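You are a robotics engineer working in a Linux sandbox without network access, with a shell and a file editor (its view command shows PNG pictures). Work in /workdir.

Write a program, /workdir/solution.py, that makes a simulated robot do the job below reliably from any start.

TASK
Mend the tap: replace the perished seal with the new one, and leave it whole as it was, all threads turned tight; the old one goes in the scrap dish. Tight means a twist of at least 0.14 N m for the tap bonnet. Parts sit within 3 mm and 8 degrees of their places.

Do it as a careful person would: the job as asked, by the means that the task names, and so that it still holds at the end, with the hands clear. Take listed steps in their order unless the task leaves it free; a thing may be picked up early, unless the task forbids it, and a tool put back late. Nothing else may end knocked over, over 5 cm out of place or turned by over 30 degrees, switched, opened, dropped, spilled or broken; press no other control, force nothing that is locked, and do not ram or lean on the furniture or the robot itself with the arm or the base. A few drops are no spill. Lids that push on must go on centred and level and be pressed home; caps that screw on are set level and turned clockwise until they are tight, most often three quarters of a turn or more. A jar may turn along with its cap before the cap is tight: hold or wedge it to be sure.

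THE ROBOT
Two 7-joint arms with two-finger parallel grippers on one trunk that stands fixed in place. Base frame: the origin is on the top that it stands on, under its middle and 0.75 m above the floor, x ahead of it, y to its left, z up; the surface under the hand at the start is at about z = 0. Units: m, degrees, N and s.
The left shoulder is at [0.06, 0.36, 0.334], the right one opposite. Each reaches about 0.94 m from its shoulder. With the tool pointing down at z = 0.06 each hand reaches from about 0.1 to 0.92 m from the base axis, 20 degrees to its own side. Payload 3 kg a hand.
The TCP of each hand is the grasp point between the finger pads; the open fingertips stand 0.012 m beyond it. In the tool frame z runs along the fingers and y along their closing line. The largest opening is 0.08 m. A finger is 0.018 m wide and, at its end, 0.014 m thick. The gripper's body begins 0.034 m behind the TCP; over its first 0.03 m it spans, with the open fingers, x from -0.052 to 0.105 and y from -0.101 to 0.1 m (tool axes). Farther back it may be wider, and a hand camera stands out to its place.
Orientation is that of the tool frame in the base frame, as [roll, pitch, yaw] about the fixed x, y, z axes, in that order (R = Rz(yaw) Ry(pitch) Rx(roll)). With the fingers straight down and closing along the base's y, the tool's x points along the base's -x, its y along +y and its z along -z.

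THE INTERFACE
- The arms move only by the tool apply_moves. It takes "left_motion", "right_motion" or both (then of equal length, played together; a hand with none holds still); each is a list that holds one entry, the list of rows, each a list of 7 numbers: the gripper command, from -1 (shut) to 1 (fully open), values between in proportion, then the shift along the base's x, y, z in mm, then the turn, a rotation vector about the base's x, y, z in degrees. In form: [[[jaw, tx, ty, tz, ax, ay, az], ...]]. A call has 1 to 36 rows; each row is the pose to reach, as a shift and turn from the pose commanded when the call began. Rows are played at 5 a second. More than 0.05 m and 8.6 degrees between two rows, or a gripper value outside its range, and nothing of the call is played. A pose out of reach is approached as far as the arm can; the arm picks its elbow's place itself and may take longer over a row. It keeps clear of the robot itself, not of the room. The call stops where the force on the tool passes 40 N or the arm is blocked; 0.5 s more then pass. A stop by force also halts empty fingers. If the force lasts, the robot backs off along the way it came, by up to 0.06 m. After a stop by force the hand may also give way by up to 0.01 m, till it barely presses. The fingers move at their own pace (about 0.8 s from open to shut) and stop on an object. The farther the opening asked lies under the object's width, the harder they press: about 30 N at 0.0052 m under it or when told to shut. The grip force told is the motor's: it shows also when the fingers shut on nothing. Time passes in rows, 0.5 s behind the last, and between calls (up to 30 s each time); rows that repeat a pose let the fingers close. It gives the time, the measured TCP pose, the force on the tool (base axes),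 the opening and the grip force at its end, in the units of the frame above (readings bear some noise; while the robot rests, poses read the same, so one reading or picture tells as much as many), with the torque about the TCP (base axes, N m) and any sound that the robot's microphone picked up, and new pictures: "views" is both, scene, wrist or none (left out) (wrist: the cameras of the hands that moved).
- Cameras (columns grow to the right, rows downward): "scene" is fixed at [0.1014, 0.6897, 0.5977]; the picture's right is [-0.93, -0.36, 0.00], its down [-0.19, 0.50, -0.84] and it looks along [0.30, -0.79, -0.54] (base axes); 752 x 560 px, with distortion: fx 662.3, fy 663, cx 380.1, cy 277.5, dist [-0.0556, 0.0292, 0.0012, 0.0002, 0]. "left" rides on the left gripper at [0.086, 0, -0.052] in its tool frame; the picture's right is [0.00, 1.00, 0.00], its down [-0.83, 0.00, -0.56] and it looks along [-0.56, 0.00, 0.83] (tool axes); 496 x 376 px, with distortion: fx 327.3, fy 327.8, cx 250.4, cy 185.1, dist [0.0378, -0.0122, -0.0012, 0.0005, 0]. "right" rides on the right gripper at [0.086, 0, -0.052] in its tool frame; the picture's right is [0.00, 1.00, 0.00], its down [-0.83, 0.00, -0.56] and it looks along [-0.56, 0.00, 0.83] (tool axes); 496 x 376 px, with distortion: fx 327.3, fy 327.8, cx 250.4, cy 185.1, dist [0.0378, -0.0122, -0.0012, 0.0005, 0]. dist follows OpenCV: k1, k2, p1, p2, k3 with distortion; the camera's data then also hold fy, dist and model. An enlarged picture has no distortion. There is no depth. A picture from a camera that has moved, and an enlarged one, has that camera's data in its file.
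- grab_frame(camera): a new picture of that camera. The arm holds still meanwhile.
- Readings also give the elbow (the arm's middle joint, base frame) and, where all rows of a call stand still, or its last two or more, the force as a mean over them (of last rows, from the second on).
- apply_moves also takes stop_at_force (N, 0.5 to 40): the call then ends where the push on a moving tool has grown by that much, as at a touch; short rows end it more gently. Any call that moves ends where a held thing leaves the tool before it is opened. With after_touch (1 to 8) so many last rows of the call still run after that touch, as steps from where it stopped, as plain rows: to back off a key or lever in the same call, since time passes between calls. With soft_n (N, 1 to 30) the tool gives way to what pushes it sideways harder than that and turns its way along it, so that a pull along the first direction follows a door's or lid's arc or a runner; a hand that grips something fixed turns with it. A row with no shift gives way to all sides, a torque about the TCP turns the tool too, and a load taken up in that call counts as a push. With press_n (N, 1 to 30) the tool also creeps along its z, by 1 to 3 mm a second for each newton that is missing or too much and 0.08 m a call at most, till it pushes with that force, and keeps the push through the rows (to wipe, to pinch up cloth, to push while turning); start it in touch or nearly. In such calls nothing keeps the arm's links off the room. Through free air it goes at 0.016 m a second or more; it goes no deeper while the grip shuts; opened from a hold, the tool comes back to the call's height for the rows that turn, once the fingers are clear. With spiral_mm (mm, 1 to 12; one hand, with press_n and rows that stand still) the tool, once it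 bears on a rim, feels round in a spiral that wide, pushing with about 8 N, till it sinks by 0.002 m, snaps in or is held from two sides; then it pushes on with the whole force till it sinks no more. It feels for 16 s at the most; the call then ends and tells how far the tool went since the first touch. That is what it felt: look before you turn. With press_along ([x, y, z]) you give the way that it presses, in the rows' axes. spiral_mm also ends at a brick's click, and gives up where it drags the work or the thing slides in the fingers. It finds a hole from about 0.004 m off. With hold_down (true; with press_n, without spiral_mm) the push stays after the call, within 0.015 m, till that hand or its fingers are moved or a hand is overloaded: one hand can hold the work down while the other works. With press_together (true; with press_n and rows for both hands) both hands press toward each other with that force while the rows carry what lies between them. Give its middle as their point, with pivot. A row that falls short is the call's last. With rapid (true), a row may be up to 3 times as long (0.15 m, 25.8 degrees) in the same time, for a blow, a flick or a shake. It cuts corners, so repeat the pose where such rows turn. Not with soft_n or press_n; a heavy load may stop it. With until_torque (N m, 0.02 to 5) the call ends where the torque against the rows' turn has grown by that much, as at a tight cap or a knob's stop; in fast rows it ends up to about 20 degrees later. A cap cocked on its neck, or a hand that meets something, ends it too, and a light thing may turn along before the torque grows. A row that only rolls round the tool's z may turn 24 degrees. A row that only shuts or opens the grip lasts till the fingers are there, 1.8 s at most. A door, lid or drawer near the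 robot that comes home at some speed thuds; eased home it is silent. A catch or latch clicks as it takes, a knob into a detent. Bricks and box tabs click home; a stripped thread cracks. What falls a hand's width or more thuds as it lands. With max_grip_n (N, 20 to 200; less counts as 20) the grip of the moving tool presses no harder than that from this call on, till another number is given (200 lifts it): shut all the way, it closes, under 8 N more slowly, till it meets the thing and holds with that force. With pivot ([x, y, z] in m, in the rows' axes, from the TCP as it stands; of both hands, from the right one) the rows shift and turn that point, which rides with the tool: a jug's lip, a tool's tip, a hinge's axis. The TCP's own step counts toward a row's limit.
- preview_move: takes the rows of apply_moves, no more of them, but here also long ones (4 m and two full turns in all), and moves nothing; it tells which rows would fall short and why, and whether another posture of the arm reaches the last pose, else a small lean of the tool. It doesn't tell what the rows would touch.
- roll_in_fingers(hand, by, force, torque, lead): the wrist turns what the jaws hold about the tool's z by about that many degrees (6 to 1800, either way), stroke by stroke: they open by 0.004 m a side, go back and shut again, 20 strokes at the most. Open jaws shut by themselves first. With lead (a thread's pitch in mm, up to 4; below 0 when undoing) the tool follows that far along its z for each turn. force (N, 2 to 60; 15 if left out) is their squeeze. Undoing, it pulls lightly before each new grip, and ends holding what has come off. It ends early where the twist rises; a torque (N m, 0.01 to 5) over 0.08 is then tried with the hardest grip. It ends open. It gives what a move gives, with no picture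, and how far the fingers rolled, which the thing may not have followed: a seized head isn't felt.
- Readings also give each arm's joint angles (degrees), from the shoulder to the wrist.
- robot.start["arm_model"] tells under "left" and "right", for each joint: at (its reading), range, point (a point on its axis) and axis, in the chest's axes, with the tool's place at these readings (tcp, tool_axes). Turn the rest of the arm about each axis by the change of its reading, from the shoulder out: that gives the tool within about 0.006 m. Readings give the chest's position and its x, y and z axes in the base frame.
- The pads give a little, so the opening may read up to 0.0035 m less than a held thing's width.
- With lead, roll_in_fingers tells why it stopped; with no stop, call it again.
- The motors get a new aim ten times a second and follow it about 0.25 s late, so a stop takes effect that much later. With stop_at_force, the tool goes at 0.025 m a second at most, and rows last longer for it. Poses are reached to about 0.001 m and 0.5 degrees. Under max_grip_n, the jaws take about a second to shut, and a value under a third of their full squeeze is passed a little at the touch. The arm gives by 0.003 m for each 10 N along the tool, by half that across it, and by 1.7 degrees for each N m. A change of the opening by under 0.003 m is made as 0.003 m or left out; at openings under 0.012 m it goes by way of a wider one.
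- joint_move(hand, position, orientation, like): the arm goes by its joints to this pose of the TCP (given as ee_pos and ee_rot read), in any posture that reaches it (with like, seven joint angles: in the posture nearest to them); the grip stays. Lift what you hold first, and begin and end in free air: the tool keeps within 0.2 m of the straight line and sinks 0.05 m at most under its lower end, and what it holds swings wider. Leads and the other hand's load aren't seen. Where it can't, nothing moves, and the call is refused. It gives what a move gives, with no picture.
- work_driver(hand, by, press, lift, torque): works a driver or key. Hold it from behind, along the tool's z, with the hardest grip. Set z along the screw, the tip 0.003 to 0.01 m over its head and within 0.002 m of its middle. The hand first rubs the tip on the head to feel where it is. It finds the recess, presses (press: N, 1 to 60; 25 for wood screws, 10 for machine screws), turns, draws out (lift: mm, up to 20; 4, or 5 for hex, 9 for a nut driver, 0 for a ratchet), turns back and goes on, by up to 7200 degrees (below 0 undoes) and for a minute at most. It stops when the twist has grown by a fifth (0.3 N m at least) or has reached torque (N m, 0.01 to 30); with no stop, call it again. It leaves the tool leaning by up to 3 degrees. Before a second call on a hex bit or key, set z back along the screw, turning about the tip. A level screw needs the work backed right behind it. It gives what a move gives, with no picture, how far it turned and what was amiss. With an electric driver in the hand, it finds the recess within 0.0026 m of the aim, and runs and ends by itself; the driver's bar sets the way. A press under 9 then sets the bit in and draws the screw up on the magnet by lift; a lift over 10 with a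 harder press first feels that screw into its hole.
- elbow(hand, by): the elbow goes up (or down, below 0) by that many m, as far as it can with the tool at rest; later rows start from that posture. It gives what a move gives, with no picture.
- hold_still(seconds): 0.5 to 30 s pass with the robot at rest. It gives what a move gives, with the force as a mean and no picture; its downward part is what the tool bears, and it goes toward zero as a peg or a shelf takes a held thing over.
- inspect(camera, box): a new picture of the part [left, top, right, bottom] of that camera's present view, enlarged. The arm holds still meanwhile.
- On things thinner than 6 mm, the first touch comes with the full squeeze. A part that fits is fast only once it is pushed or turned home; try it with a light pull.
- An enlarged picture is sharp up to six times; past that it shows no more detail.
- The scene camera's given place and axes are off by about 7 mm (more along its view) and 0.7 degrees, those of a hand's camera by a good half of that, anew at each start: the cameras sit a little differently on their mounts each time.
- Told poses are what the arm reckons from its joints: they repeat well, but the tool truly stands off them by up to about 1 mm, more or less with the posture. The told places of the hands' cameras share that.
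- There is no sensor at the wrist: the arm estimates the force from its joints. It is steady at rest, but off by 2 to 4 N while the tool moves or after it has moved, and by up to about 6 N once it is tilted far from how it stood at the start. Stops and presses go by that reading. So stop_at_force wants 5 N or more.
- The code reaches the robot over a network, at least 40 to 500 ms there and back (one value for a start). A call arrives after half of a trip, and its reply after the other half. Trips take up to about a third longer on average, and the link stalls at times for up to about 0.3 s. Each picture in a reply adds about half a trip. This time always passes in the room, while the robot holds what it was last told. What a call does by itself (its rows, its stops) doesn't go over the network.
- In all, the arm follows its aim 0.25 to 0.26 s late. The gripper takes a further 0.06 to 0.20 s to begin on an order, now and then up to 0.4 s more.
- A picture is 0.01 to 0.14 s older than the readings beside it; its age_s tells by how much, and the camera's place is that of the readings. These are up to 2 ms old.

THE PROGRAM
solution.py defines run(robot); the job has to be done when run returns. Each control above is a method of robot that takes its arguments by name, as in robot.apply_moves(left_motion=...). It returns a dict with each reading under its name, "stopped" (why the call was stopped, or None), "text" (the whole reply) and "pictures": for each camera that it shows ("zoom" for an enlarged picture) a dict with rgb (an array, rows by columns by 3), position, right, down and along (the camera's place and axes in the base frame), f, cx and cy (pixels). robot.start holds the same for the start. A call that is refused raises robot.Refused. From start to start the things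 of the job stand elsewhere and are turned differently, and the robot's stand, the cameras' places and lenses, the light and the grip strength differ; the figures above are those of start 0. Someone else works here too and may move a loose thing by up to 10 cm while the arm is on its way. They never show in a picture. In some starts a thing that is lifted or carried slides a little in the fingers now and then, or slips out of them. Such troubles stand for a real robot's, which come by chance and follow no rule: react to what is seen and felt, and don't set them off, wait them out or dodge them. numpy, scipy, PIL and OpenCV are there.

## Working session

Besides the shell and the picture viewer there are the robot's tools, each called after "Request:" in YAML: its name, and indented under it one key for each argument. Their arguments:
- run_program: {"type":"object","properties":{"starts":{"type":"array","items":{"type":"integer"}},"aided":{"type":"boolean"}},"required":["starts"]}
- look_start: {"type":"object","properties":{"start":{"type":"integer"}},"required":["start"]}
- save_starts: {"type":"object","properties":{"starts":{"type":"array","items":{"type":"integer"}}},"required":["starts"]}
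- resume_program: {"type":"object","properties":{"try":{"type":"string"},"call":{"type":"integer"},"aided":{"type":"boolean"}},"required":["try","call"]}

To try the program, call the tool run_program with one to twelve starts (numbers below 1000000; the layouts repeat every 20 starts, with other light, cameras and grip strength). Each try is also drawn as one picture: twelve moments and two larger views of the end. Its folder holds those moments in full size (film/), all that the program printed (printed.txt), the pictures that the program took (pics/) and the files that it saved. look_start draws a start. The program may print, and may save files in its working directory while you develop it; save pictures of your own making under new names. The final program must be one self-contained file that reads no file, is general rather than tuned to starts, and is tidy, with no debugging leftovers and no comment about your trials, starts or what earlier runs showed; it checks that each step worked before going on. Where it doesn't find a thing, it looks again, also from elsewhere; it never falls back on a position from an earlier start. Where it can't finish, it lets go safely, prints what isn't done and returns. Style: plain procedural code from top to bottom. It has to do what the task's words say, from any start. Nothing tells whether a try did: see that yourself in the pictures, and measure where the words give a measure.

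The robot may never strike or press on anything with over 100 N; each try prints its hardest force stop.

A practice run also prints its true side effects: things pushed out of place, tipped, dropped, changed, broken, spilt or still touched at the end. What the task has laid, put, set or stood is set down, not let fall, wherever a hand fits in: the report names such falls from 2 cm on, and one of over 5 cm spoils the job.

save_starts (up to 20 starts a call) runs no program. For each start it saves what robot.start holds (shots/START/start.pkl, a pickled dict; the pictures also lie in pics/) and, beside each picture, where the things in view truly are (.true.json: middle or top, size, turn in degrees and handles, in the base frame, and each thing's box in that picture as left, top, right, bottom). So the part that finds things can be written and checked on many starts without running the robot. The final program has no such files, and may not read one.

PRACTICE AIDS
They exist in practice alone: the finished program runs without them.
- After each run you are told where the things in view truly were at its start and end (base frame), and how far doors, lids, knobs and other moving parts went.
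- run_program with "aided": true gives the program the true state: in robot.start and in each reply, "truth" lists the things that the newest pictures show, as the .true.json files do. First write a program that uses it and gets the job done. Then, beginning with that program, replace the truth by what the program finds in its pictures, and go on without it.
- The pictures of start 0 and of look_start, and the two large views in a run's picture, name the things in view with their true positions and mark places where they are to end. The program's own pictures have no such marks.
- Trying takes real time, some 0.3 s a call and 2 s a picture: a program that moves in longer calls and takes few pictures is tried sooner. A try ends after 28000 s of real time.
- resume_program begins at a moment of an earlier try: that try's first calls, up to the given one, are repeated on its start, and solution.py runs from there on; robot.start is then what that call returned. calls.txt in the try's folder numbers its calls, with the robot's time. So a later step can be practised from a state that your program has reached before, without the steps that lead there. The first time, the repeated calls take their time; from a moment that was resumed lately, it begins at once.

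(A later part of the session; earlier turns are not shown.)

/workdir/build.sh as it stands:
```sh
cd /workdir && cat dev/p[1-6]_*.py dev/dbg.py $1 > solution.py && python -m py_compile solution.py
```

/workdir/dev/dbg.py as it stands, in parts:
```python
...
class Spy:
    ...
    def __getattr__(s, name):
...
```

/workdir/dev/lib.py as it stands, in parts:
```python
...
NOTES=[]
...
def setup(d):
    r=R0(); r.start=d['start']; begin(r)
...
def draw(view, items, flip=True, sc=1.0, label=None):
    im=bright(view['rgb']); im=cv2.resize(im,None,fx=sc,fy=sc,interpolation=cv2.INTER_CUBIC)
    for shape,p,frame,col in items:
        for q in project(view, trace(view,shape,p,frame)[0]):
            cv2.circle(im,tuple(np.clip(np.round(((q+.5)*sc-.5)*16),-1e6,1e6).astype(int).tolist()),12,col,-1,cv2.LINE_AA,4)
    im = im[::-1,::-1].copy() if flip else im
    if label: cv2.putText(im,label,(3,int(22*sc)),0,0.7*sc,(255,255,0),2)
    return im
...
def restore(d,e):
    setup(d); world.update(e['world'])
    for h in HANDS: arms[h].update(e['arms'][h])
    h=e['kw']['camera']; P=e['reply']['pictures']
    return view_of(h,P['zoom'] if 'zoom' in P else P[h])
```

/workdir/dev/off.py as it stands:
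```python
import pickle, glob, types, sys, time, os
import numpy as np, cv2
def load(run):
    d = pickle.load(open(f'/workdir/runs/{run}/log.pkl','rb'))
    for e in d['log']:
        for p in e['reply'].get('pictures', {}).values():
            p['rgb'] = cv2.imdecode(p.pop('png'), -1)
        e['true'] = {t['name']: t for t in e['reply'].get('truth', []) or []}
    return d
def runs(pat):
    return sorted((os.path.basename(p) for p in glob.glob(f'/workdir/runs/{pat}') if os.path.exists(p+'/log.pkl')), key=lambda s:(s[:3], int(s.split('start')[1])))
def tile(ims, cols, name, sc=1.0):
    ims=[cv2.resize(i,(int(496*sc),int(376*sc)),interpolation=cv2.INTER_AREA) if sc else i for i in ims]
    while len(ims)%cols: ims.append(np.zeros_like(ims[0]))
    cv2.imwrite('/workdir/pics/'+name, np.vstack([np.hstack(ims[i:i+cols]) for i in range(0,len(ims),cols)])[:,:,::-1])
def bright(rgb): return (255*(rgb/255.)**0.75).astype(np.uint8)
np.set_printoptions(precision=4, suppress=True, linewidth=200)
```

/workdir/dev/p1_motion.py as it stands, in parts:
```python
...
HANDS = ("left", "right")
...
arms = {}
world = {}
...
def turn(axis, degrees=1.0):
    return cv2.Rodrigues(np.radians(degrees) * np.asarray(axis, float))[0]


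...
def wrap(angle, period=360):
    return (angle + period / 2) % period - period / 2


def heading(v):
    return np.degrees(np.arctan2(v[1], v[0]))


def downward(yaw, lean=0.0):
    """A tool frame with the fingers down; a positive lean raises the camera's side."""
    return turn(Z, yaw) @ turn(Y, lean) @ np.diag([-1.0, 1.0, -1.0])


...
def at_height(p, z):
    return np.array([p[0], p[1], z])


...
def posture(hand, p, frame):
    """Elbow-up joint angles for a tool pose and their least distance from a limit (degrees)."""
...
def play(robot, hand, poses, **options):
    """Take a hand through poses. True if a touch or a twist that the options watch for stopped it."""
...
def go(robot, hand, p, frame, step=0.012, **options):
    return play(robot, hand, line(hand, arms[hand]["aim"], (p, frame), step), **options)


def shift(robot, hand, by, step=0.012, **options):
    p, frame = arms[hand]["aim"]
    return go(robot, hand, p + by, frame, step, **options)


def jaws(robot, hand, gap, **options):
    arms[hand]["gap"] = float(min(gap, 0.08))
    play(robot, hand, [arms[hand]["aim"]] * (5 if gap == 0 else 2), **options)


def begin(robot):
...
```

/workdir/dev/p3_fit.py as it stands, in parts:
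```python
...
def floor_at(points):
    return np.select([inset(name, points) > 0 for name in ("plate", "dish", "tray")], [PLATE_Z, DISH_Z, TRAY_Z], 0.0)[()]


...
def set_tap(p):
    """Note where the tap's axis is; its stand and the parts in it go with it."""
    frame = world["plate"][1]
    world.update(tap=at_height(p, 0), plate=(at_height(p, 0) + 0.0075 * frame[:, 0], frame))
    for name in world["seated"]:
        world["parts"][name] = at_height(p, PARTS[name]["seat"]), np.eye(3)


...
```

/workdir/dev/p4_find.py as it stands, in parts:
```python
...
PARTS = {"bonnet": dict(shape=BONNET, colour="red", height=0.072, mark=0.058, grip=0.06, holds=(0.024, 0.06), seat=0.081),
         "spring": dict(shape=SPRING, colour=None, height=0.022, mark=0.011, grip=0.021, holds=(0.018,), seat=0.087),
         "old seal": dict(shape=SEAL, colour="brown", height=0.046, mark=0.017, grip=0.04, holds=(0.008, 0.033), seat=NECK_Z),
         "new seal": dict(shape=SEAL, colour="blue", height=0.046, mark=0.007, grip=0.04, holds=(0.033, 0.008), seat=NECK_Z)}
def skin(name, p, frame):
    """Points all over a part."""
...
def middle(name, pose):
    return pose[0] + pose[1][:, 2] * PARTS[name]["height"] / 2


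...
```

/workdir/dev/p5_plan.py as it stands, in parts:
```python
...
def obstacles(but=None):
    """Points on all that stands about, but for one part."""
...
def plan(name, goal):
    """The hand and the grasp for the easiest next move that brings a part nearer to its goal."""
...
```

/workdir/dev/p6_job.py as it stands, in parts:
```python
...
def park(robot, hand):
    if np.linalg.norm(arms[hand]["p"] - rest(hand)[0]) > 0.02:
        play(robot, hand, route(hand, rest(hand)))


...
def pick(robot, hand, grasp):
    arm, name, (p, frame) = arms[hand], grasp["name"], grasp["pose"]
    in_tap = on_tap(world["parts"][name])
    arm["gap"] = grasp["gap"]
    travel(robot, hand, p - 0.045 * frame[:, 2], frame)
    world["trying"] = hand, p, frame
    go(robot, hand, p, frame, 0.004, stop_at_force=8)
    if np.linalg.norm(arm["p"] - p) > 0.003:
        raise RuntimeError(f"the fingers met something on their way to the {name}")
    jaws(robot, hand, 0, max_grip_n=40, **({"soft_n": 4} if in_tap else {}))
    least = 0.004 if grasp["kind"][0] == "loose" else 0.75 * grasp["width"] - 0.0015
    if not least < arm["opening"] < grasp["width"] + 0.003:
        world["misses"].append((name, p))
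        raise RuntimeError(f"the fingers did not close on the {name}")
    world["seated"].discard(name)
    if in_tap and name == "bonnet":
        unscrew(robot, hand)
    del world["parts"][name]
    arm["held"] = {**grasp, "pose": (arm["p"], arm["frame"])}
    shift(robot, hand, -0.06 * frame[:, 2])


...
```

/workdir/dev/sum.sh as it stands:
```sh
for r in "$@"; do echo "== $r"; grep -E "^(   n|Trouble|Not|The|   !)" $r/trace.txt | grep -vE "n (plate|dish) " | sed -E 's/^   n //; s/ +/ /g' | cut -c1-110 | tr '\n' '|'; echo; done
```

```bash
cd /workdir; grep -l "left the tool" runs/*/trace.txt runs/*/printed.txt 2>/dev/null; for r in $(grep -l "left the tool" runs/*/trace.txt | head -8); do echo == $r; grep -B2 "left the tool" $r | cut -c1-230 | head -7; done
```

```text
runs/007_start5/trace.txt
runs/008_start0/trace.txt
runs/008_start3/trace.txt
runs/008_start6/trace.txt
runs/008_start8/trace.txt
runs/008_start9/trace.txt
runs/005_start0/printed.txt
== runs/007_start5/trace.txt
   H held old seal [-1.3 -0.1 16.8] tilt 0
#67 137s transfer/put/travel r [0.2857, 0.0809, 0.2005] [179.8, 0.0, -131.4] F [0.5, -0.4, 0.0] Tz 0.11 o 0.0 24.3 j [21, 3, 41, 137, -3, 40, 16]
   ! ['heard: thud', 'stopped in row 11 (right hand): the held thing left the tool; the commanded pose is now the measured one']
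== runs/008_start0/trace.txt
#122 234s roll l [0.3393, -0.0168, 0.1406] [179.6, -0.2, 172.0] F [0.0, 1.8, 0.0] Tz -0.28 o 0.0357 0.1 j [28, 7, 25, 143, -6, 31, 50]
#123 236s jaws l [0.3394, -0.0174, 0.1412] [179.8, -0.2, 171.4] F [0.9, 1.3, 1.3] Tz -0.22 o 0.0086 21.6 j [28, 7, 25, 143, -6, 31, 49]
   ! ['stopped in row 4 (left hand): the held thing left the tool; the commanded pose is now the measured one']
== runs/008_start3/trace.txt
   H held spring [ 0.1 -0.5  9.9] tilt 0
#53 110s transfer/put/go r [0.3402, -0.096, 0.0675] [-180.0, 0.0, 178.5] F [3.0, 0.2, -2.3] Tz 0.03 o 0.0 23.9 j [26, 10, 14, 158, -11, 13, 53]
   ! ['stopped in row 3 (right hand): the held thing left the tool; the commanded pose is now the measured one']
== runs/008_start6/trace.txt
   H held spring [-0.5  0.   9.2] tilt 0
#50 101s transfer/put/travel r [0.3867, 0.1918, 0.2005] [-179.8, 0.1, -133.2] F [-0.6, -2.8, 2.0] Tz -0.02 o 0.0 19.8 j [33, 27, 30, 105, -17, 52, 23]
   ! ['heard: thud', 'stopped in row 8 (right hand): the held thing left the tool; the commanded pose is now the measured one']
== runs/008_start8/trace.txt
#120 276s roll l [0.3009, -0.0054, 0.141] [-180.0, 0.0, 168.7] F [-0.9, 0.7, 1.8] Tz -0.1 o 0.0356 0.0 j [32, 2, 25, 149, -2, 28, 47]
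#121 278s jaws l [0.3008, -0.0051, 0.1415] [179.9, 0.1, 168.4] F [1.2, 0.2, 0.9] Tz -0.15 o 0.0086 18.4 j [32, 2, 25, 150, -2, 28, 47]
   ! ['stopped in row 1 (left hand): the held thing left the tool; the commanded pose is now the measured one']
== runs/008_start9/trace.txt
   H held spring [ 0.4 -0.5 10.6] tilt 0
#53 102s transfer/put/go l [0.3718, -0.2554, 0.0658] [180.0, 0.1, 102.2] F [0.4, 0.0, -0.8] Tz 0.13 o 0.0 24.2 j [45, 48, 21, 92, -22, 45, -2]
   ! ['stopped in row 3 (left hand): the held thing left the tool; the commanded pose is now the measured one']
```

```bash
cd /workdir; python - <<'EOF'
import re
p='dev/p6_job.py'; s=open(p).read()
s=s.replace('''    jaws(robot, hand, 0, max_grip_n=40, **({"soft_n": 4} if in_tap else {}))
''','''    jaws(robot, hand, 0, max_grip_n=20, **({"soft_n": 4} if in_tap else {}))
    play(robot, hand, [arm["aim"]], max_grip_n=40)
''')
open(p,'w').write(s)
EOF
cat > dev/fault.py <<'EOF'

# ======== development only: let things fall on purpose, to try the recovery
FAULT_P, FAULT_MAX, FAULT_SEED, FAULT_NAMES = 0.22, 3, 1, None
_run_f = _run
def _run(spy):
    import inspect as _in
    rng = np.random.default_rng(int(1e4 * sum(spy.start["left_ee_pos"])) + FAULT_SEED)
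    real = spy.__getattr__("apply_moves"); count = [0]
    def apply_moves(**kw):
        hand = "left" if "left_motion" in kw else "right"
        held, who = arms[hand]["held"], [f.function for f in _in.stack(0)[1:8]]
        if held and count[0] < FAULT_MAX and len(kw) == 1 and "insert" not in who and (FAULT_NAMES is None or held["name"] in FAULT_NAMES) and rng.random() < FAULT_P * (1 if "travel" in who else 0.5):
            count[0] += 1
            rows = kw[hand + "_motion"][0]; k = int(rng.integers(0, len(rows)))
            jaw = (arms[hand]["opening"] + 0.012) / 0.04 - 1
            rows = (rows[:k] + [[jaw] + r[1:] for r in (rows + rows[-1:] * 2)[k:k + 3]])[:36]
            real(**{hand + "_motion": [rows]})
            r = dict(real(**{hand + "_motion": [[[-1, 0, 0, 0, 0, 0, 0]] * 2]}))
            r["stopped"] = "the held thing left the tool"
            print("FAULT", held["name"], r[hand + "_ee_pos"])
            return r
        return real(**kw)
    spy.apply_moves = apply_moves
    _run_f(spy)
EOF
sed -i 's/Trouble|Not|The|/Trouble|Not|The|FAULT|/' dev/sum.sh
sh build.sh dev/fault.py
```

```text
(no output)
```

Request:
run_program:
  starts: [16,17,18,19,0,1]
  aided: true

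```text
start 16: the program ran to its end; ended at 5 s after 3 calls; force stops 0; side effects: none; picture: runs/022_start16/film.png
truly, at the start (base frame, m): tap stand middle [0.343, 0.137, 0.049], turned -88.0 degrees; new seal middle [0.246, 0.22, 0.028], turned 104.0 degrees; tap bonnet middle [0.335, 0.137, 0.117], turned -88.0 degrees; tap scrap top [0.273, 0.307, 0.009], turned -84.0 degrees; tap leaflet middle [0.609, 0.097, 0.133], turned -94.0 degrees; tap kit tray middle [0.335, 0.143, 0.007], turned -84.0 degrees; scrap dish middle [0.273, 0.307, 0.016], turned -84.0 degrees
truly, at the end (base frame, m): tap stand middle [0.343, 0.137, 0.049], turned -88.0 degrees; new seal middle [0.246, 0.22, 0.028], turned 104.0 degrees; tap bonnet middle [0.335, 0.137, 0.117], turned -88.0 degrees; tap scrap top [0.273, 0.307, 0.009], turned -84.0 degrees; tap leaflet middle [0.609, 0.097, 0.133], turned -94.0 degrees; tap kit tray middle [0.335, 0.143, 0.007], turned -84.0 degrees
Trouble: the left hand did not get through
Not done: take the bonnet off; take the spring out; put the perished seal in the scrap dish; fit the new seal; put the spring back; screw the bonnet on tight
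real s 5 cpu 0

start 17: the program ran to its end; ended at 370 s after 187 calls; force stops 0; side effects: none; picture: runs/022_start17/film.png
truly, at the start (base frame, m): tap stand middle [0.361, 0.079, 0.049], turned -81.0 degrees; new seal middle [0.293, -0.038, 0.028], turned -28.0 degrees; tap bonnet middle [0.354, 0.077, 0.117], turned -81.0 degrees; tap scrap top [0.302, 0.226, 0.009], turned -87.0 degrees; tap leaflet middle [0.618, 0.01, 0.133], turned -86.0 degrees; scrap dish middle [0.302, 0.226, 0.016], turned -87.0 degrees; tap kit tray middle [0.357, 0.059, 0.007], turned -87.0 degrees
truly, at the end (base frame, m): tap stand middle [0.361, 0.079, 0.049], turned -81.0 degrees; new seal middle [0.354, 0.078, 0.098], turned -28.0 degrees; tap spring middle [0.354, 0.077, 0.098], turned -81.0 degrees; tap bonnet middle [0.363, 0.202, 0.021], turned 21.0 degrees; perished seal middle [0.3, 0.226, 0.032], turned -35.0 degrees; tap scrap top [0.302, 0.226, 0.009], turned -87.0 degrees
Trouble: no hand fits round the bonnet
Trouble: no hand fits round the bonnet
Trouble: no hand fits round the bonnet
Trouble: no hand fits round the bonnet
Trouble: no hand fits round the bonnet
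Trouble: no hand fits round the bonnet
Trouble: no hand fits round the bonnet
Not done: screw the bonnet on tight
real s 551 cpu 74

start 18: the program ran to its end; ended at 363 s after 173 calls; force stops 0; side effects: none; picture: runs/022_start18/film.png
truly, at the start (base frame, m): tap stand middle [0.291, -0.137, 0.049], turned -112.0 degrees; new seal middle [0.181, -0.093, 0.028], turned 22.0 degrees; tap bonnet middle [0.284, -0.134, 0.117], turned -112.0 degrees; tap scrap top [0.211, 0.068, 0.009], turned -87.0 degrees; tap leaflet middle [0.514, -0.065, 0.133], turned -91.0 degrees
truly, at the end (base frame, m): tap stand middle [0.29, -0.137, 0.049], turned -112.0 degrees; new seal middle [0.284, -0.135, 0.098], turned 35.0 degrees; tap bonnet middle [0.283, -0.135, 0.117], turned -114.0 degrees; perished seal middle [0.213, 0.046, 0.032], turned -125.0 degrees; tap scrap top [0.211, 0.068, 0.009], turned -87.0 degrees
The tap is mended.
real s 511 cpu 13

start 19: the program ran to its end; ended at 381 s after 174 calls; force stops 0; side effects: none; picture: runs/022_start19/film.png
truly, at the start (base frame, m): tap stand middle [0.322, -0.045, 0.049], turned -102.0 degrees; new seal middle [0.192, -0.042, 0.028], turned 139.0 degrees; tap bonnet middle [0.315, -0.043, 0.117], turned -102.0 degrees; tap scrap top [0.233, 0.155, 0.009], turned -85.0 degrees; tap leaflet middle [0.578, -0.043, 0.133], turned -89.0 degrees; scrap dish middle [0.233, 0.155, 0.016], turned -85.0 degrees; tap kit tray middle [0.293, -0.01, 0.007], turned -85.0 degrees
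truly, at the end (base frame, m): tap stand middle [0.322, -0.044, 0.049], turned -102.0 degrees; new seal middle [0.315, -0.043, 0.098], turned 139.0 degrees; tap spring middle [0.315, -0.043, 0.098], turned -102.0 degrees; tap bonnet middle [0.315, -0.043, 0.117], turned -105.0 degrees; perished seal middle [0.232, 0.155, 0.032], turned -57.0 degrees; tap scrap top [0.233, 0.155, 0.009], turned -85.0 degrees
The tap is mended.
real s 526 cpu 15

start 0: the program ran to its end; ended at 347 s after 173 calls; force stops 0; side effects: none; picture: runs/022_start0/film.png
truly, at the start (base frame, m): tap stand middle [0.346, -0.018, 0.049], turned -97.0 degrees; new seal middle [0.262, -0.203, 0.028], turned -134.0 degrees; tap bonnet middle [0.339, -0.017, 0.117], turned -97.0 degrees; tap scrap top [0.306, 0.179, 0.009], turned -89.0 degrees; tap leaflet middle [0.598, -0.063, 0.133], turned -91.0 degrees; tap kit tray middle [0.354, 0.01, 0.007], turned -89.0 degrees; scrap dish middle [0.306, 0.179, 0.016], turned -89.0 degrees
truly, at the end (base frame, m): tap stand middle [0.345, -0.018, 0.049], turned -97.0 degrees; new seal middle [0.338, -0.017, 0.098], turned -135.0 degrees; tap spring middle [0.338, -0.017, 0.098], turned -144.0 degrees; tap bonnet middle [0.338, -0.017, 0.117], turned -100.0 degrees; perished seal middle [0.304, 0.178, 0.032], turned -97.0 degrees; tap scrap top [0.306, 0.179, 0.009], turned -89.0 degrees
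FAULT spring [0.368, -0.1638, 0.0704]
Trouble: the spring slipped out of the fingers
The tap is mended.
real s 501 cpu 15

start 1: the program ran to its end; ended at 475 s after 231 calls; force stops 0; side effects: none; picture: runs/022_start1/film.png
truly, at the start (base frame, m): tap stand middle [0.317, 0.051, 0.049], turned -86.0 degrees; new seal middle [0.255, -0.139, 0.028], turned 76.0 degrees; tap bonnet middle [0.309, 0.05, 0.117], turned -86.0 degrees; tap scrap top [0.261, 0.265, 0.009], turned -88.0 degrees; tap leaflet middle [0.571, 0.03, 0.133], turned -93.0 degrees; scrap dish middle [0.261, 0.265, 0.016], turned -88.0 degrees; tap kit tray middle [0.311, 0.097, 0.007], turned -88.0 degrees
truly, at the end (base frame, m): tap stand middle [0.316, 0.052, 0.049], turned -86.0 degrees; new seal middle [0.309, 0.051, 0.098], turned 75.0 degrees; tap spring middle [0.309, 0.051, 0.098], turned -94.0 degrees; tap bonnet middle [0.309, 0.051, 0.117], turned -86.0 degrees; perished seal middle [0.263, 0.266, 0.032], turned -71.0 degrees; tap scrap top [0.261, 0.266, 0.009], turned -88.0 degrees
FAULT bonnet [0.3561, 0.2074, 0.1103]
Trouble: the bonnet slipped out of the fingers
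FAULT spring [0.2358, 0.16, 0.0713]
Trouble: the spring slipped out of the fingers
Trouble: the fingers did not close on the spring
FAULT bonnet [0.3529, 0.2035, 0.1108]
Trouble: the bonnet slipped out of the fingers
The tap is mended.
real s 664 cpu 35
```

```bash
cd /workdir; cut -c1-400 runs/022_start16/trace.txt; sh dev/sum.sh runs/022_start17 runs/022_start18 runs/022_start19 runs/022_start0 runs/022_start1
```

```text
#1 1s get_bearings/shift/go/apply_moves l [0.4587, 0.4905, 0.365] [180.0, 0.0, -180.0] F [-0.1, 0.1, 0.1] Tz 0.05 o 0.0801 0.1 j [-19, -24, 0, 138, 0, 66, -18] 
#2 2s get_bearings/shift/go/apply_moves r [0.5507, 0.0984, 0.3354] [180.0, 0.0, 180.0] F [0.1, 0.0, -0.2] Tz 0.0 o 0.0801 0.1 j [40, 22, 4, 88, -2, 70, 44] 
#3 5s get_bearings/survey/apply_moves l [0.3966, 0.2533, 0.4877] [179.9, -22.2, -179.9] F [-1.4, 0.6, -0.6] Tz 0.03 o 0.0801 0.0 j [-8, -23, 18, 116, 10, 108, 8] 
   ! ['left hand out of reach, approached as far as the arm can: row 11 (row 11: the arm would meet the other arm; short by 0.028 m and 2.0 degrees)']
Trouble: the left hand did not get through
Not done: take the bonnet off; take the spring out; put the perished seal in the scrap dish; fit the new seal; put the spring back; screw the bonnet on tight
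== runs/022_start17
tap 0.55 [10.49 4.53]|plan right ('straight', 0) 0.21 0.56 tray|tap 0.56 [-0.31 0.06]|plan right ('straight', 0) 0.12 0.56 tray| ! ['heard: thud']|FAULT bonnet [0.3793, 0.1898, 0.1436]|Trouble: the bonnet slipped out of the fingers|bonnet 0.43|plan right ('straight', 0) 0.19 1.03 tray|tap 0.47 [-0.02 -0.12]|seated 0.82|plan right ('straight', 0) 0.19 1.03 tray|spot 1.0 0.0|set [-0.1 0.3 -0.4]|spring 0.74|plan right ('straight', 0) 0.12 0.1 dish|tap 0.48 [0.05 0.07]|seated 0.58 1.0 0.62 0.12|plan right ('straight', 0) 0.12 0.1 dish|spot 0.0 0.0033|set [-0.29 0.09 -0.1 ]|old seal 0.68|plan right ('straight', 0) 0.33 0.07 tap|new seal 0.71|plan right ('straight', 0) 0.34 0.07 tap|tap 0.51 [ 0.02 -0.16]|insert 0 0 [ 0.26 0.33 -0.2 ]|tap 0.46 [0.45 0.18]|seated 0.55 0.0 0.62 0.0|plan right ('straight', 0) 0.59 0.14 tap|spring 0.79|plan right ('straight', 0) 0.58 0.14 tap|tap 0.47 [-0.42 -0.1 ]|insert 0 0 [0.43 0.75 0.1 ]|tap 0.44 [0.74 0.58]|seated 0.5|Trouble: no hand fits round the bonnet|bonnet 0.41|Trouble: no hand fits round the bonnet|bonnet 0.43|Trouble: no hand fits round the bonnet|bonnet 0.43|Trouble: no hand fits round the bonnet|bonnet 0.42|Trouble: no hand fits round the bonnet|bonnet 0.42|Trouble: no hand fits round the bonnet|bonnet 0.44|Trouble: no hand fits round the bonnet|bonnet 0.43|Trouble: no hand fits round the bonnet|bonnet 0.42|Trouble: no hand fits round the bonnet|bonnet 0.43|Trouble: no hand fits round the bonnet|bonnet 0.43|Trouble: no hand fits round the bonnet|bonnet 0.42|Trouble: no hand fits round the bonnet|Not done: screw the bonnet on tight|
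== runs/022_start18
tap 0.56 [4.59 1.07]|plan left ('straight', 0) 0.21 0.67 tray|tap 0.54 [-0.86 -0.41]|plan left ('straight', 0) 0.1 0.67 tray|spot 0.88 0.0|set [-0.2 -0.4 0. ]|bonnet 0.66|plan left ('straight', 0) 0.17 0.84 tray|tap 0.52 [ 0.29 -1.11]|seated 0.77|plan left ('straight', 0) 0.16 0.83 tray|spot 1.0 0.0|set [0.4 0.2 0.1]|spring 0.79|plan left ('straight', 0) 0.1 3.08 dish|tap 0.58 [-0.17 1.43]|seated 0.57 1.0 0.62 0.12|plan left ('straight', 0) 0.1 3.08 dish|spot 0.0 0.001|set [ 0.09 -0.16 0.4 ]|old seal 0.71|plan left ('straight', 0) 0.66 0.08 tap|new seal 0.6|plan left ('straight', 0) 0.5 0.06 tap|tap 0.61 [-0.19 -0.03]|insert 0 0 [ 0.16 -0.18 -0.4 ]|tap 0.61 [ 0.07 -0.07]|seated 0.64 0.0 0.5 0.0|plan left ('straight', 0) 0.37 0.12 tap|spring 0.8|plan left ('straight', 0) 0.3 0.12 tap|tap 0.54 [ 0.16 -0.39]|insert 0 0 [-0.08 -0.42 -0.6 ]|tap 0.55 [-0.33 0.08]|seated 0.43|plan left ('straight', 0) 0.32 0.0483 tap|bonnet 0.65|plan left ('straight', 0) 0.26 0.0488 tap|tap 0.57 [-0.1 -0.68]|hold 0.5 [ 0.08 -0.03 -0.57]|insert 0 0 [ 0.05 -0.03 5.77]|hold 0.48 [-0.06 -0.06 0.05]|insert 1.5 0 [-0.1 -0.55 0.32]|wound 448.2 0.07|wound 629.0 0.03|wound 809.1 -0.09|wound 989.1 -0.01|wound 1084.9 0.53|tap 0.52 [-0.09 0.41]|The tap is mended.|
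== runs/022_start19
tap 0.52 [-1.47 0.5 ]|plan left ('straight', 0) 0.28 0.52 tray|tap 0.55 [-0.01 -0.35]|plan left ('straight', 0) 0.18 0.52 tray|spot 0.81 0.0|set [ 1.1 -0. 0. ]|bonnet 0.59|plan left ('straight', 0) 0.25 1.08 tray|tap 0.46 [0.08 0.16]|seated 0.67|plan left ('straight', 0) 0.25 1.08 tray|spot 1.0 0.0|set [-0.1 0.5 0.5]|spring 0.76|plan right ('straight', 0) 0.87 0.14 dish|tap 0.62 [0.23 0.6 ]|seated 0.62 1.0 0.58 0.12|plan right ('straight', 0) 0.27 0.14 dish|spot 0.0 0.002|set [ 0.65 -0.21 0. ]|old seal 0.64|plan left ('straight', 0) 1.25 0.15 tap|new seal 0.66|plan left ('straight', 0) 0.5 0.15 tap|tap 0.57 [-0.2 -0.94]|insert 0 0 [ 0.34 -0.09 -0.2 ]|tap 0.54 [-0.12 0.08]|seated 0.6 0.0 0.54 0.0|plan right ('straight', 0) 1.09 0.32 tap|spring 0.82|plan right ('straight', 0) 0.34 0.32 tap|tap 0.58 [0.57 0.83]|insert 0 0 [0.19 0.3 0. ]|tap 0.57 [ 0.03 -0.08]|seated 0.47|plan left ('straight', 0) 0.68 0.14 tap|bonnet 0.6|plan left ('straight', 0) 0.0092 0.14 tap|tap 0.51 [-0.62 -0.3 ]|hold 0.5 [ 0.09 0.09 -0.97]|insert 0 0 [-0.11 0.43 0.87]|wound 449.3 -0.07|wound 629.3 0.06|wound 809.2 -0.03|wound 990.3 -0.05|wound 1085.1 0.37|tap 0.49 [-0.32 0.16]|The tap is mended.|
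== runs/022_start0
tap 0.55 [0.2 1.33]|plan left ('straight', 0) 0.29 0.75 tray|tap 0.56 [ 0.31 -0.06]|plan left ('straight', 0) 0.19 0.75 tray|spot 0.88 0.0|set [-0.2 -0.2 0. ]|bonnet 0.62|plan left ('straight', 0) 0.26 1.14 tray|tap 0.46 [-0.12 -0.21]|seated 0.79|plan left ('straight', 0) 0.26 1.14 tray|FAULT spring [0.368, -0.1638, 0.0704]|Trouble: the spring slipped out of the fingers|spring 0.68|plan right ('straight', 0) 0.83 0.12 dish|tap 0.6 [-0.13 -0.05]|seated 0.58 1.0 0.54 0.12|plan right ('straight', 0) 0.23 0.12 dish|spot 0.0 0.0022|set [-0.29 -0.3 0.2 ]|old seal 0.57|plan left ('straight', 0) 0.72 0.16 tap|new seal 0.68|plan left ('straight', 0) 0.07 0.16 tap|tap 0.52 [0.07 0.37]|insert 0 0 [-0.06 -0.48 0.4 ]|tap 0.54 [0.15 0.11]|seated 0.64 0.0 0.5 0.0|plan left ('straight', 0) 1.08 0.23 tap|spring 0.76|plan left ('straight', 0) 0.96 0.23 tap|tap 0.52 [ 0.19 -0.08]|insert 0 0 [ 0.4 -0.31 0. ]|tap 0.54 [-0.35 -0.2 ]|seated 0.36|plan left ('straight', 0) 0.37 0.15 tap|bonnet 0.63|plan left ('straight', 0) 0.31 0.15 tap|tap 0.5 [-0.26 0.51]|hold 0.53 [-0.01 0.05 -0.36]|insert 0 0 [ 0.16 -0.33 0.86]|wound 451.1 0.04|wound 631.6 0.0|wound 811.7 -0.01|wound 992.3 0.03|wound 1085.2 0.31|tap 0.57 [-0.49 -0.5 ]|The tap is mended.|
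== runs/022_start1
tap 0.53 [0.51 0.85]|plan right ('straight', 0) 0.27 0.54 tray|tap 0.54 [-0.19 0.02]|plan right ('straight', 0) 0.18 0.54 tray|FAULT bonnet [0.3561, 0.2074, 0.1103]|Trouble: the bonnet slipped out of the fingers|bonnet 0.56|plan right ('straight', 0) 0.25 1.13 tray|tap 0.54 [0.05 0.17]|seated 0.7|plan right ('straight', 0) 0.25 1.12 tray|FAULT spring [0.2358, 0.16, 0.0713]|Trouble: the spring slipped out of the fingers|spring 0.27|spring 0.24|spring 0.24|spring 0.24|spring 0.74|plan right ('straight', 0) 0.18 0.39 dish|tap 0.57 [-0.39 -0.19]|seated 0.57 1.0 0.62 0.12|plan right ('straight', 0) 0.18 0.39 dish|spot 0.0 0.0023|set [ 0.11 -0.16 0.2 ]|old seal 0.65|plan left ('straight', 0) 0.73 0.28 tap|new seal 0.67|plan left ('straight', 0) 0.12 0.28 tap|tap 0.54 [0.15 0.39]|insert 0 0 [-0.01 -0.2 0.6 ]|tap 0.52 [-0.04 -0.06]|seated 0.63 0.0 0.5 0.0|plan right ('straight', 0) 1.28 0.21 tap|spring 0.78|plan right ('straight', 0) 0.55 0.21 tap|Trouble: the fingers did not close on the spring|spring 0.24|spring 0.24|spring 0.24|spring 0.24|spring 0.7|plan right ('straight', 0) 0.75 0.21 tap|spring 0.77|plan right ('straight', 0) 0.78 0.21 tap|tap 0.48 [-0.0325 -0.0322]|insert 0 0 [ 0.67 0.38 -0.5 ]|tap 0.48 [ 0.72 -0.1 ]|seated 0.5|plan right ('straight', 0) 0.17 0.14 tap|bonnet 0.57|plan right ('straight', 0) 0.07 0.14 tap|FAULT bonnet [0.3529, 0.2035, 0.1108]|Trouble: the bonnet slipped out of the fingers|bonnet 0.56|plan right ('straight', 0) 3.15 0.14 tap|bonnet 0.58|plan right ('straight', 0) 3.06 0.14 tap|tap 0.52 [-1.21 1.47]|hold 0.51 [ 0.47 0. -0.42]|insert 0 0 [0.29 0.35 6.82]|hold 0.52 [ 0.02 0.08 -0.04]|insert 1.5 0 [ 0.27 -0.49 0.76]|wound 441.2 0.09|wound 621.4 0.07|wound 801.6 0.01|wound 980.7 -0.09|wound 1085.2 0.4|tap 0.54 [ 0.25 -0.44]|The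 tap is mended.|
```

View /workdir/runs/022_start17/film.png

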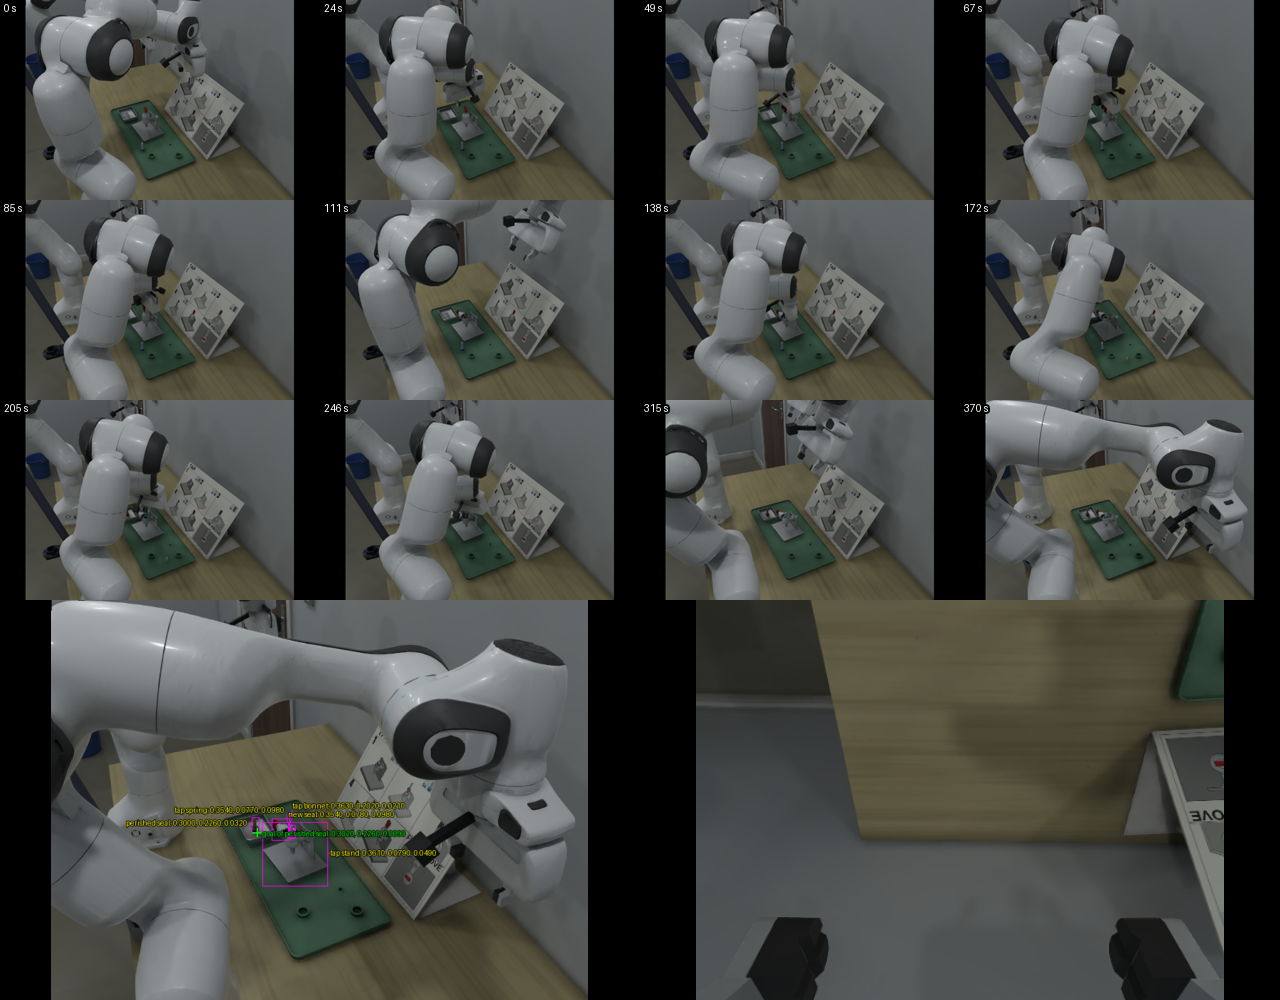

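```bash
cd /workdir; export OMP_NUM_THREADS=1 OPENBLAS_NUM_THREADS=1; cat > dev/show.py <<'EOF'
from lib import *
import sys
run=sys.argv[1]; ns=[int(a) for a in sys.argv[2:]]
d=load(run); ims=[]
pics=[e for e in d['log'] if e['reply'].get('pictures')]
if not ns:
    for e in pics: print(e['n'], e['who'], e['kw'].get('camera'))
    sys.exit()
for i,e in enumerate(pics):
    if e['n'] in ns:
        v=restore(d,e)
        nxt=[x for x in pics[i+1:] if x['n']>e['n']+2]
        w=nxt[0]['world'] if nxt else e['world']
        ims.append(draw(v,[(PARTS[n]['shape'],*pose,(255,0,255)) for n,pose in w['parts'].items() if n not in w['seated']],label=f"{e['n']}"))
tile(ims,min(3,len(ims)),'show.png',1.0 if len(ims)>2 else 1.4)
EOF
cd dev; python show.py 022_start17 | tr '\n' ';' | cut -c1-1500
```

```text
5 get_bearings/survey/wide left;6 get_bearings/survey/wide right;9 get_bearings/look_at/zoom right;11 bring/look_at/zoom right;55 bring/seek/survey/wide left;56 bring/seek/survey/wide right;57 bring/seek/zoom left;58 bring/seek/zoom right;61 bring/look_at/zoom right;68 bring/put/wide right;74 bring/look_at/zoom right;76 bring/look_at/zoom right;83 bring/put/wide right;89 bring/look_at/zoom right;91 bring/look_at/zoom right;98 bring/put/insert/zoom right;104 bring/look_at/zoom right;106 bring/look_at/zoom right;113 bring/put/insert/zoom right;119 bring/look_at/zoom right;122 bring/seek/survey/wide left;123 bring/seek/survey/wide right;124 bring/seek/zoom left;125 bring/seek/zoom right;128 bring/seek/survey/wide left;129 bring/seek/survey/wide right;130 bring/seek/zoom left;131 bring/seek/zoom right;134 bring/seek/survey/wide left;135 bring/seek/survey/wide right;136 bring/seek/zoom left;137 bring/seek/zoom right;140 bring/seek/survey/wide left;141 bring/seek/survey/wide right;142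 bring/seek/zoom left;143 bring/seek/zoom right;146 bring/seek/survey/wide left;147 bring/seek/survey/wide right;148 bring/seek/zoom left;149 bring/seek/zoom right;152 bring/seek/survey/wide left;153 bring/seek/survey/wide right;154 bring/seek/zoom left;155 bring/seek/zoom right;158 bring/seek/survey/wide left;159 bring/seek/survey/wide right;160 bring/seek/zoom left;161 bring/seek/zoom right;164 bring/seek/survey/wide left;165 bring/seek/survey/wide right;166 bring/seek/zoom left;167 bring/seek/zoom r
```

```bash
cd /workdir/dev; python show.py 022_start17 57 58 83 89 124 125
```

```text
(no output)
```

View /workdir/pics/show.png

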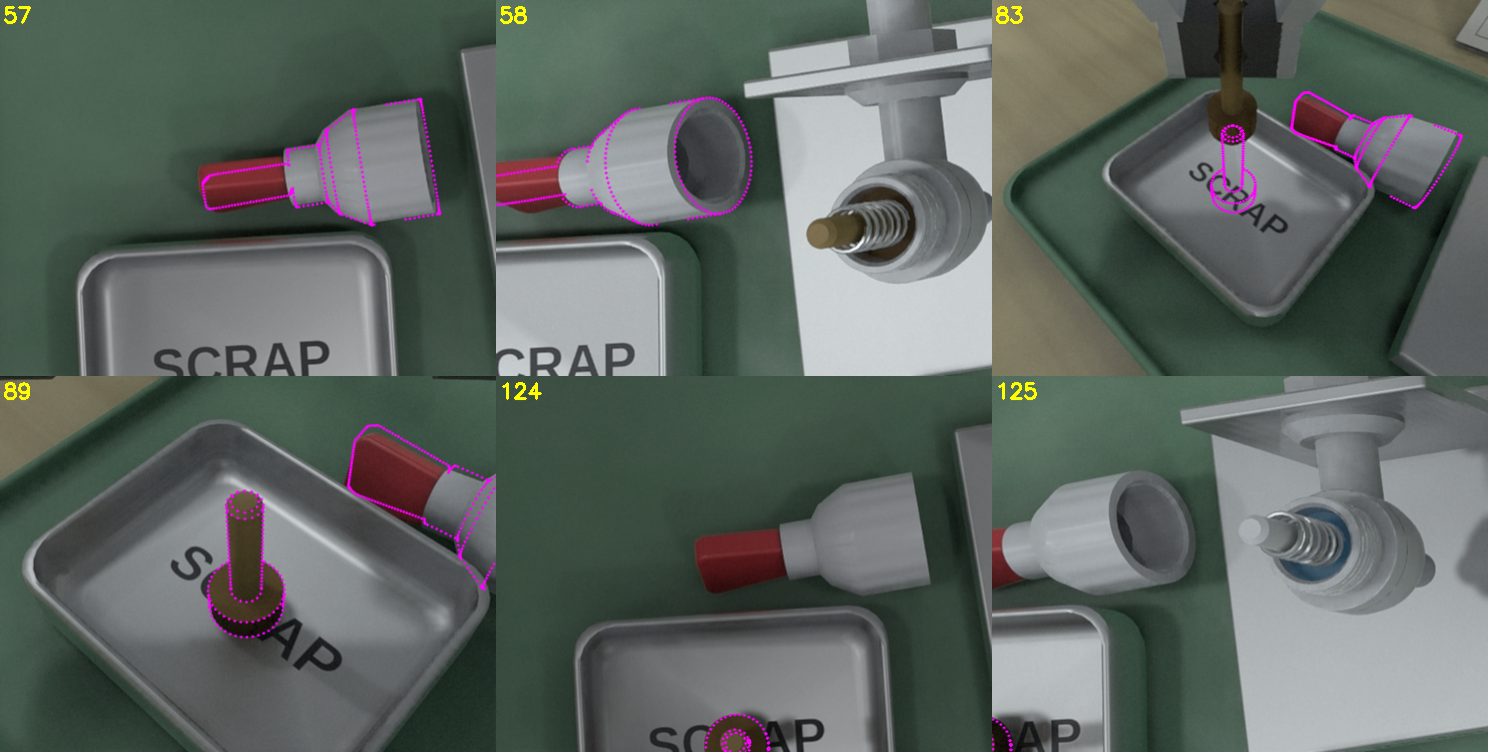

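```bash
cd /workdir/dev; export OMP_NUM_THREADS=1 OPENBLAS_NUM_THREADS=1; cat > t17.py <<'EOF'
from lib import *
import copy, sys, collections
rng=np.random.default_rng(int(sys.argv[1])); N=int(sys.argv[2])
if not os.path.exists('/tmp/worlds.pkl'):
    W=[]
    for r in runs('017_*')+runs('013_*'):
        d=load(r)
        es=[e for e in d['log'] if e['world'] and len(e['world']['parts'])==4 and not e['world']['seated']]
        st={k:v for k,v in d['start'].items() if k!='pictures'}
        W.append((r,st,es[0]['world'],es[0]['arms']))
    pickle.dump(W,open('/tmp/worlds.pkl','wb'))
W=pickle.load(open('/tmp/worlds.pkl','rb'))
def case(rng):
    r,st,w,a=W[rng.integers(len(W))]
    setup({'start':st}); world.update(copy.deepcopy(w))
    for h in HANDS: arms[h].update(a[h]); arms[h]['held']=None
    name=rng.choice(['bonnet','spring','bonnet','spring','old seal','new seal'])
    if name in('bonnet','spring'):
        world['seated']={'new seal'}|({'spring'} if name=='bonnet' else set()); set_tap(world['tap'])
    spot=world['parts'][name][0]; tree=cKDTree(obstacles(name))
    while True:
        s=np.clip(rng.uniform(-0.2,1.1),0,1)
        c=world['tap']+s*(spot-world['tap'])+np.r_[rng.normal(0,0.015+0.025*(s<0.2),2),0]
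        f=turn(Z,rng.uniform(0,360))@turn(Y,90 if name=='spring' else 100)@turn(Z,90)
        pts=skin(name,0,f); foot=at_height(c-middle(name,(0,f)),0); pts=pts+foot
        fl=floor_at(pts)
        if np.ptp(fl)>0: continue
        foot[2]=fl[0]-pts[:,2].min()
        if tree.query(skin(name,foot,f))[0].min()>0.004: break
    world['parts'][name]=foot,f
    return r,name,(middle(name,(foot,f))-world['tap'])@world['plate'][1], wrap(heading(f[:,2])-heading(world['plate'][1][:,0]))
if __name__=='__main__':
  res=[]
  for i in range(N):
    r,name,loc,way=case(rng); NOTES.clear(); t=time.time()
    try: plan(name,'dish' if name=='old seal' else 'tap'); o=NOTES[-1][1:]
    except RuntimeError: o=None
    res.append((name,loc,way,o,time.time()-t))
    if o is None or o[2]>9 or o[3]>16: print(r,name,np.round(1000*loc),round(way),o and (o[0],o[1],round(o[2],1),round(o[3],1),o[4]))
  print('none',sum(x[3] is None for x in res),'hard',sum(x[3] is not None and x[3][2]>9 for x in res),'of',N,'time',np.mean([x[4] for x in res]),max(x[4] for x in res))
  print(collections.Counter((x[0],x[3] and x[3][1][0],x[3] and x[3][3]>11) for x in res))
EOF
python t17.py 0 1 >/dev/null; (python t17.py 1 50 > /tmp/a.txt & python t17.py 2 50 > /tmp/b.txt; wait); cat /tmp/a.txt /tmp/b.txt
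```

```text
013_start2 old seal [ 3. 33. 25.] 28 None
013_start0 new seal [ -47. -139.   13.] 108 ('left', ('loose', 0), np.float64(5.1), np.float64(18.0), 'tray')
017_start6 bonnet [-1. 43. 33.] 25 None
013_start3 new seal [-73.  52.  13.] 101 None
017_start8 bonnet [ 81. -65.  21.] 89 ('left', ('loose', -25), np.float64(15.8), np.float64(18.1), 'tray')
017_start10 spring [-29. -22.  24.] -15 ('left', ('across', 40, 0, 0.018), np.float64(10.9), np.float64(7.3), 'tray')
013_start3 old seal [-40. 101.  13.] -175 ('right', ('across', 20, 0, 0.033), np.float64(12.1), np.float64(1.1), 'dish')
017_start12 spring [ 1. 21. 24.] 98 None
013_start3 old seal [-19.  52.  25.] -174 ('right', ('loose', 25), np.float64(14.0), np.float64(3.2), 'dish')
017_start13 new seal [-38. -10.  25.] 91 None
017_start1 bonnet [ 35. 105.  21.] 3 ('right', ('loose', 25), np.float64(5.1), np.float64(18.1), 'tray')
017_start10 old seal [16. 30. 25.] 104 None
017_start7 spring [24. 45. 24.] -172 ('right', ('loose', 45), np.float64(5.7), np.float64(20.4), 'tray')
017_start1 new seal [ 11. -16.  25.] 166 None
017_start8 old seal [ 9. -5. 25.] -144 None
017_start5 new seal [-8. 35. 25.] 145 ('right', ('across', 40, 0, 0.033), np.float64(3.3), np.float64(19.6), 'tray')
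017_start15 old seal [-13.  12.  25.] -32 None
017_start14 new seal [-23.  34.  25.] -29 None
013_start3 spring [-25.  45.  24.] -136 None
017_start14 bonnet [ 47. 143.  21.] -104 ('right', ('across', 0, 180, 0.024), np.float64(0.8), np.float64(17.8), 'tray')
013_start0 old seal [-16. 107.  13.] 88 ('right', ('across', 0, 180, 0.023), np.float64(10.9), np.float64(0.7), 'dish')
017_start7 new seal [-14.  27.  25.] -132 ('left', ('loose', 45), np.float64(15.8), np.float64(18.8), 'tray')
013_start3 new seal [-17. -86.  13.] -172 ('right', ('loose', 0), np.float64(14.7), np.float64(19.6), 'tray')
017_start15 bonnet [-13. -23.  33.] 96 ('right', ('across', 48, 180, 0.024), np.float64(7.9), np.float64(21.3), 'tray')
013_start2 spring [-72. -80.  12.] -110 ('left', ('loose', 0), np.float64(6.1), np.float64(19.0), 'tray')
017_start7 spring [-27.  18.  24.] 39 None
none 12 hard 7 of 50 time 5.046959662437439 27.286444187164307
Counter({(np.str_('spring'), 'across', np.False_): 8, (np.str_('bonnet'), 'across', np.True_): 8, (np.str_('old seal'), None, None): 4, (np.str_('bonnet'), 'across', np.False_): 4, (np.str_('new seal'), None, None): 4, (np.str_('new seal'), 'loose', np.True_): 3, (np.str_('bonnet'), 'loose', np.True_): 3, (np.str_('spring'), None, None): 3, (np.str_('old seal'), 'loose', np.False_): 3, (np.str_('spring'), 'loose', np.True_): 3, (np.str_('spring'), 'across', np.True_): 2, (np.str_('old seal'), 'across', np.False_): 2, (np.str_('new seal'), 'across', np.True_): 2, (np.str_('bonnet'), None, None): 1})
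013_start2 spring [ -55. -107.   12.] -157 ('left', ('loose', 0), np.float64(5.9), np.float64(19.0), 'tray')
017_start11 new seal [ -13. -136.   13.] 171 ('right', ('across', 20, 0, 0.008), np.float64(1.9), np.float64(18.4), 'tray')
017_start11 new seal [-23. -44.  25.] 49 ('right', ('across', 40, 180, 0.033), np.float64(4.9), np.float64(19.6), 'tray')
017_start13 old seal [-17.  39.  25.] 124 None
013_start0 spring [-14. -30.  24.] 165 None
013_start0 spring [96. 24. 12.] -76 None
013_start0 spring [  5. -29.  24.] 145 None
017_start5 old seal [21. -5. 25.] 53 None
017_start13 bonnet [ 36. 146.  21.] 85 ('right', ('loose', 0), np.float64(5.6), np.float64(18.1), 'tray')
017_start7 bonnet [-16.  17.  33.] -100 None
017_start14 bonnet [ 46. 166.  21.] 154 ('right', ('across', 0, 0, 0.024), np.float64(0.5), np.float64(18.0), 'tray')
017_start5 bonnet [ 53. -97.  21.] 42 ('left', ('loose', 25), np.float64(10.5), np.float64(13.4), 'tray')
017_start6 old seal [-42. 192.  17.] 115 ('right', ('across', 0, 0, 0.008), np.float64(21.9), np.float64(0.7), 'dish')
013_start3 spring [-16.  30.  24.] -130 None
013_start3 spring [-106.   87.   12.] -87 None
013_start2 spring [-2. 31. 24.] 48 None
017_start10 spring [15. 26. 24.] -128 None
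013_start2 new seal [-25. -26.  25.] 52 None
017_start1 bonnet [ 66. 136.  21.] 35 ('right', ('across', -33, 180, 0.06), np.float64(10.0), np.float64(6.7), 'tray')
017_start7 new seal [ 98. -54.  13.] -75 ('left', ('across', 40, 0, 0.033), np.float64(20.3), np.float64(10.1), 'tray')
013_start2 spring [ 6. 26. 24.] 99 None
013_start2 new seal [   9. -106.   13.] -69 None
017_start13 spring [  0. -31.  24.] 65 ('left', ('across', -33, 180, 0.018), np.float64(18.9), np.float64(9.1), 'tray')
013_start0 old seal [-57. 155.  17.] -146 None
none 14 hard 5 of 50 time 6.061543726921082 24.706770181655884
Counter({(np.str_('bonnet'), 'across', np.True_): 9, (np.str_('spring'), None, None): 8, (np.str_('new seal'), 'across', np.True_): 6, (np.str_('bonnet'), 'across', np.False_): 5, (np.str_('spring'), 'across', np.False_): 5, (np.str_('old seal'), 'across', np.False_): 4, (np.str_('old seal'), None, None): 3, (np.str_('bonnet'), 'loose', np.True_): 2, (np.str_('spring'), 'across', np.True_): 2, (np.str_('new seal'), None, None): 2, (np.str_('spring'), 'loose', np.True_): 1, (np.str_('bonnet'), None, None): 1, (np.str_('old seal'), 'loose', np.False_): 1, (np.str_('new seal'), 'across', np.False_): 1})
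```

```bash
cd /workdir; grep -l "lean" dev/e*.py; cat > dev/e13.py <<'EOF'

def _run(robot):
    begin(robot)
    hand = "left"; arm = arms[hand]; arm["gap"] = 0.02
    park(robot, "right")
    p = np.array([0.42, 0.42, 0.12])
    for lean in (0, 45, 55, 65, 75, 90, -30, -40, -50):
        best = max(range(0, 360, 30), key=lambda yaw: min(posture(hand, at_height(p, z), downward(yaw, lean))[1] for z in (0.02, 0.12)) if abs(wrap(yaw - (90 if lean > 0 else -90) + 180)) < 100 else -999)
        f = downward(best, lean)
        try:
            go(robot, hand, p + 0.1 * Z, f, 0.03)
            go(robot, hand, at_height(p, 0.075), f, 0.02)
            go(robot, hand, at_height(p, 0.005), f, 0.002, stop_at_force=6)
            print("R", lean, best, arm["p"].round(4), arm["force"], arm["torque"], end=' | ')
            shift(robot, hand, 0.18 * Z, 0.02)
        except RuntimeError as e: print(lean, e, end=' | ')
EOF
sh build.sh dev/e13.py
```

```text
dev/e7.py
dev/e8.py
```

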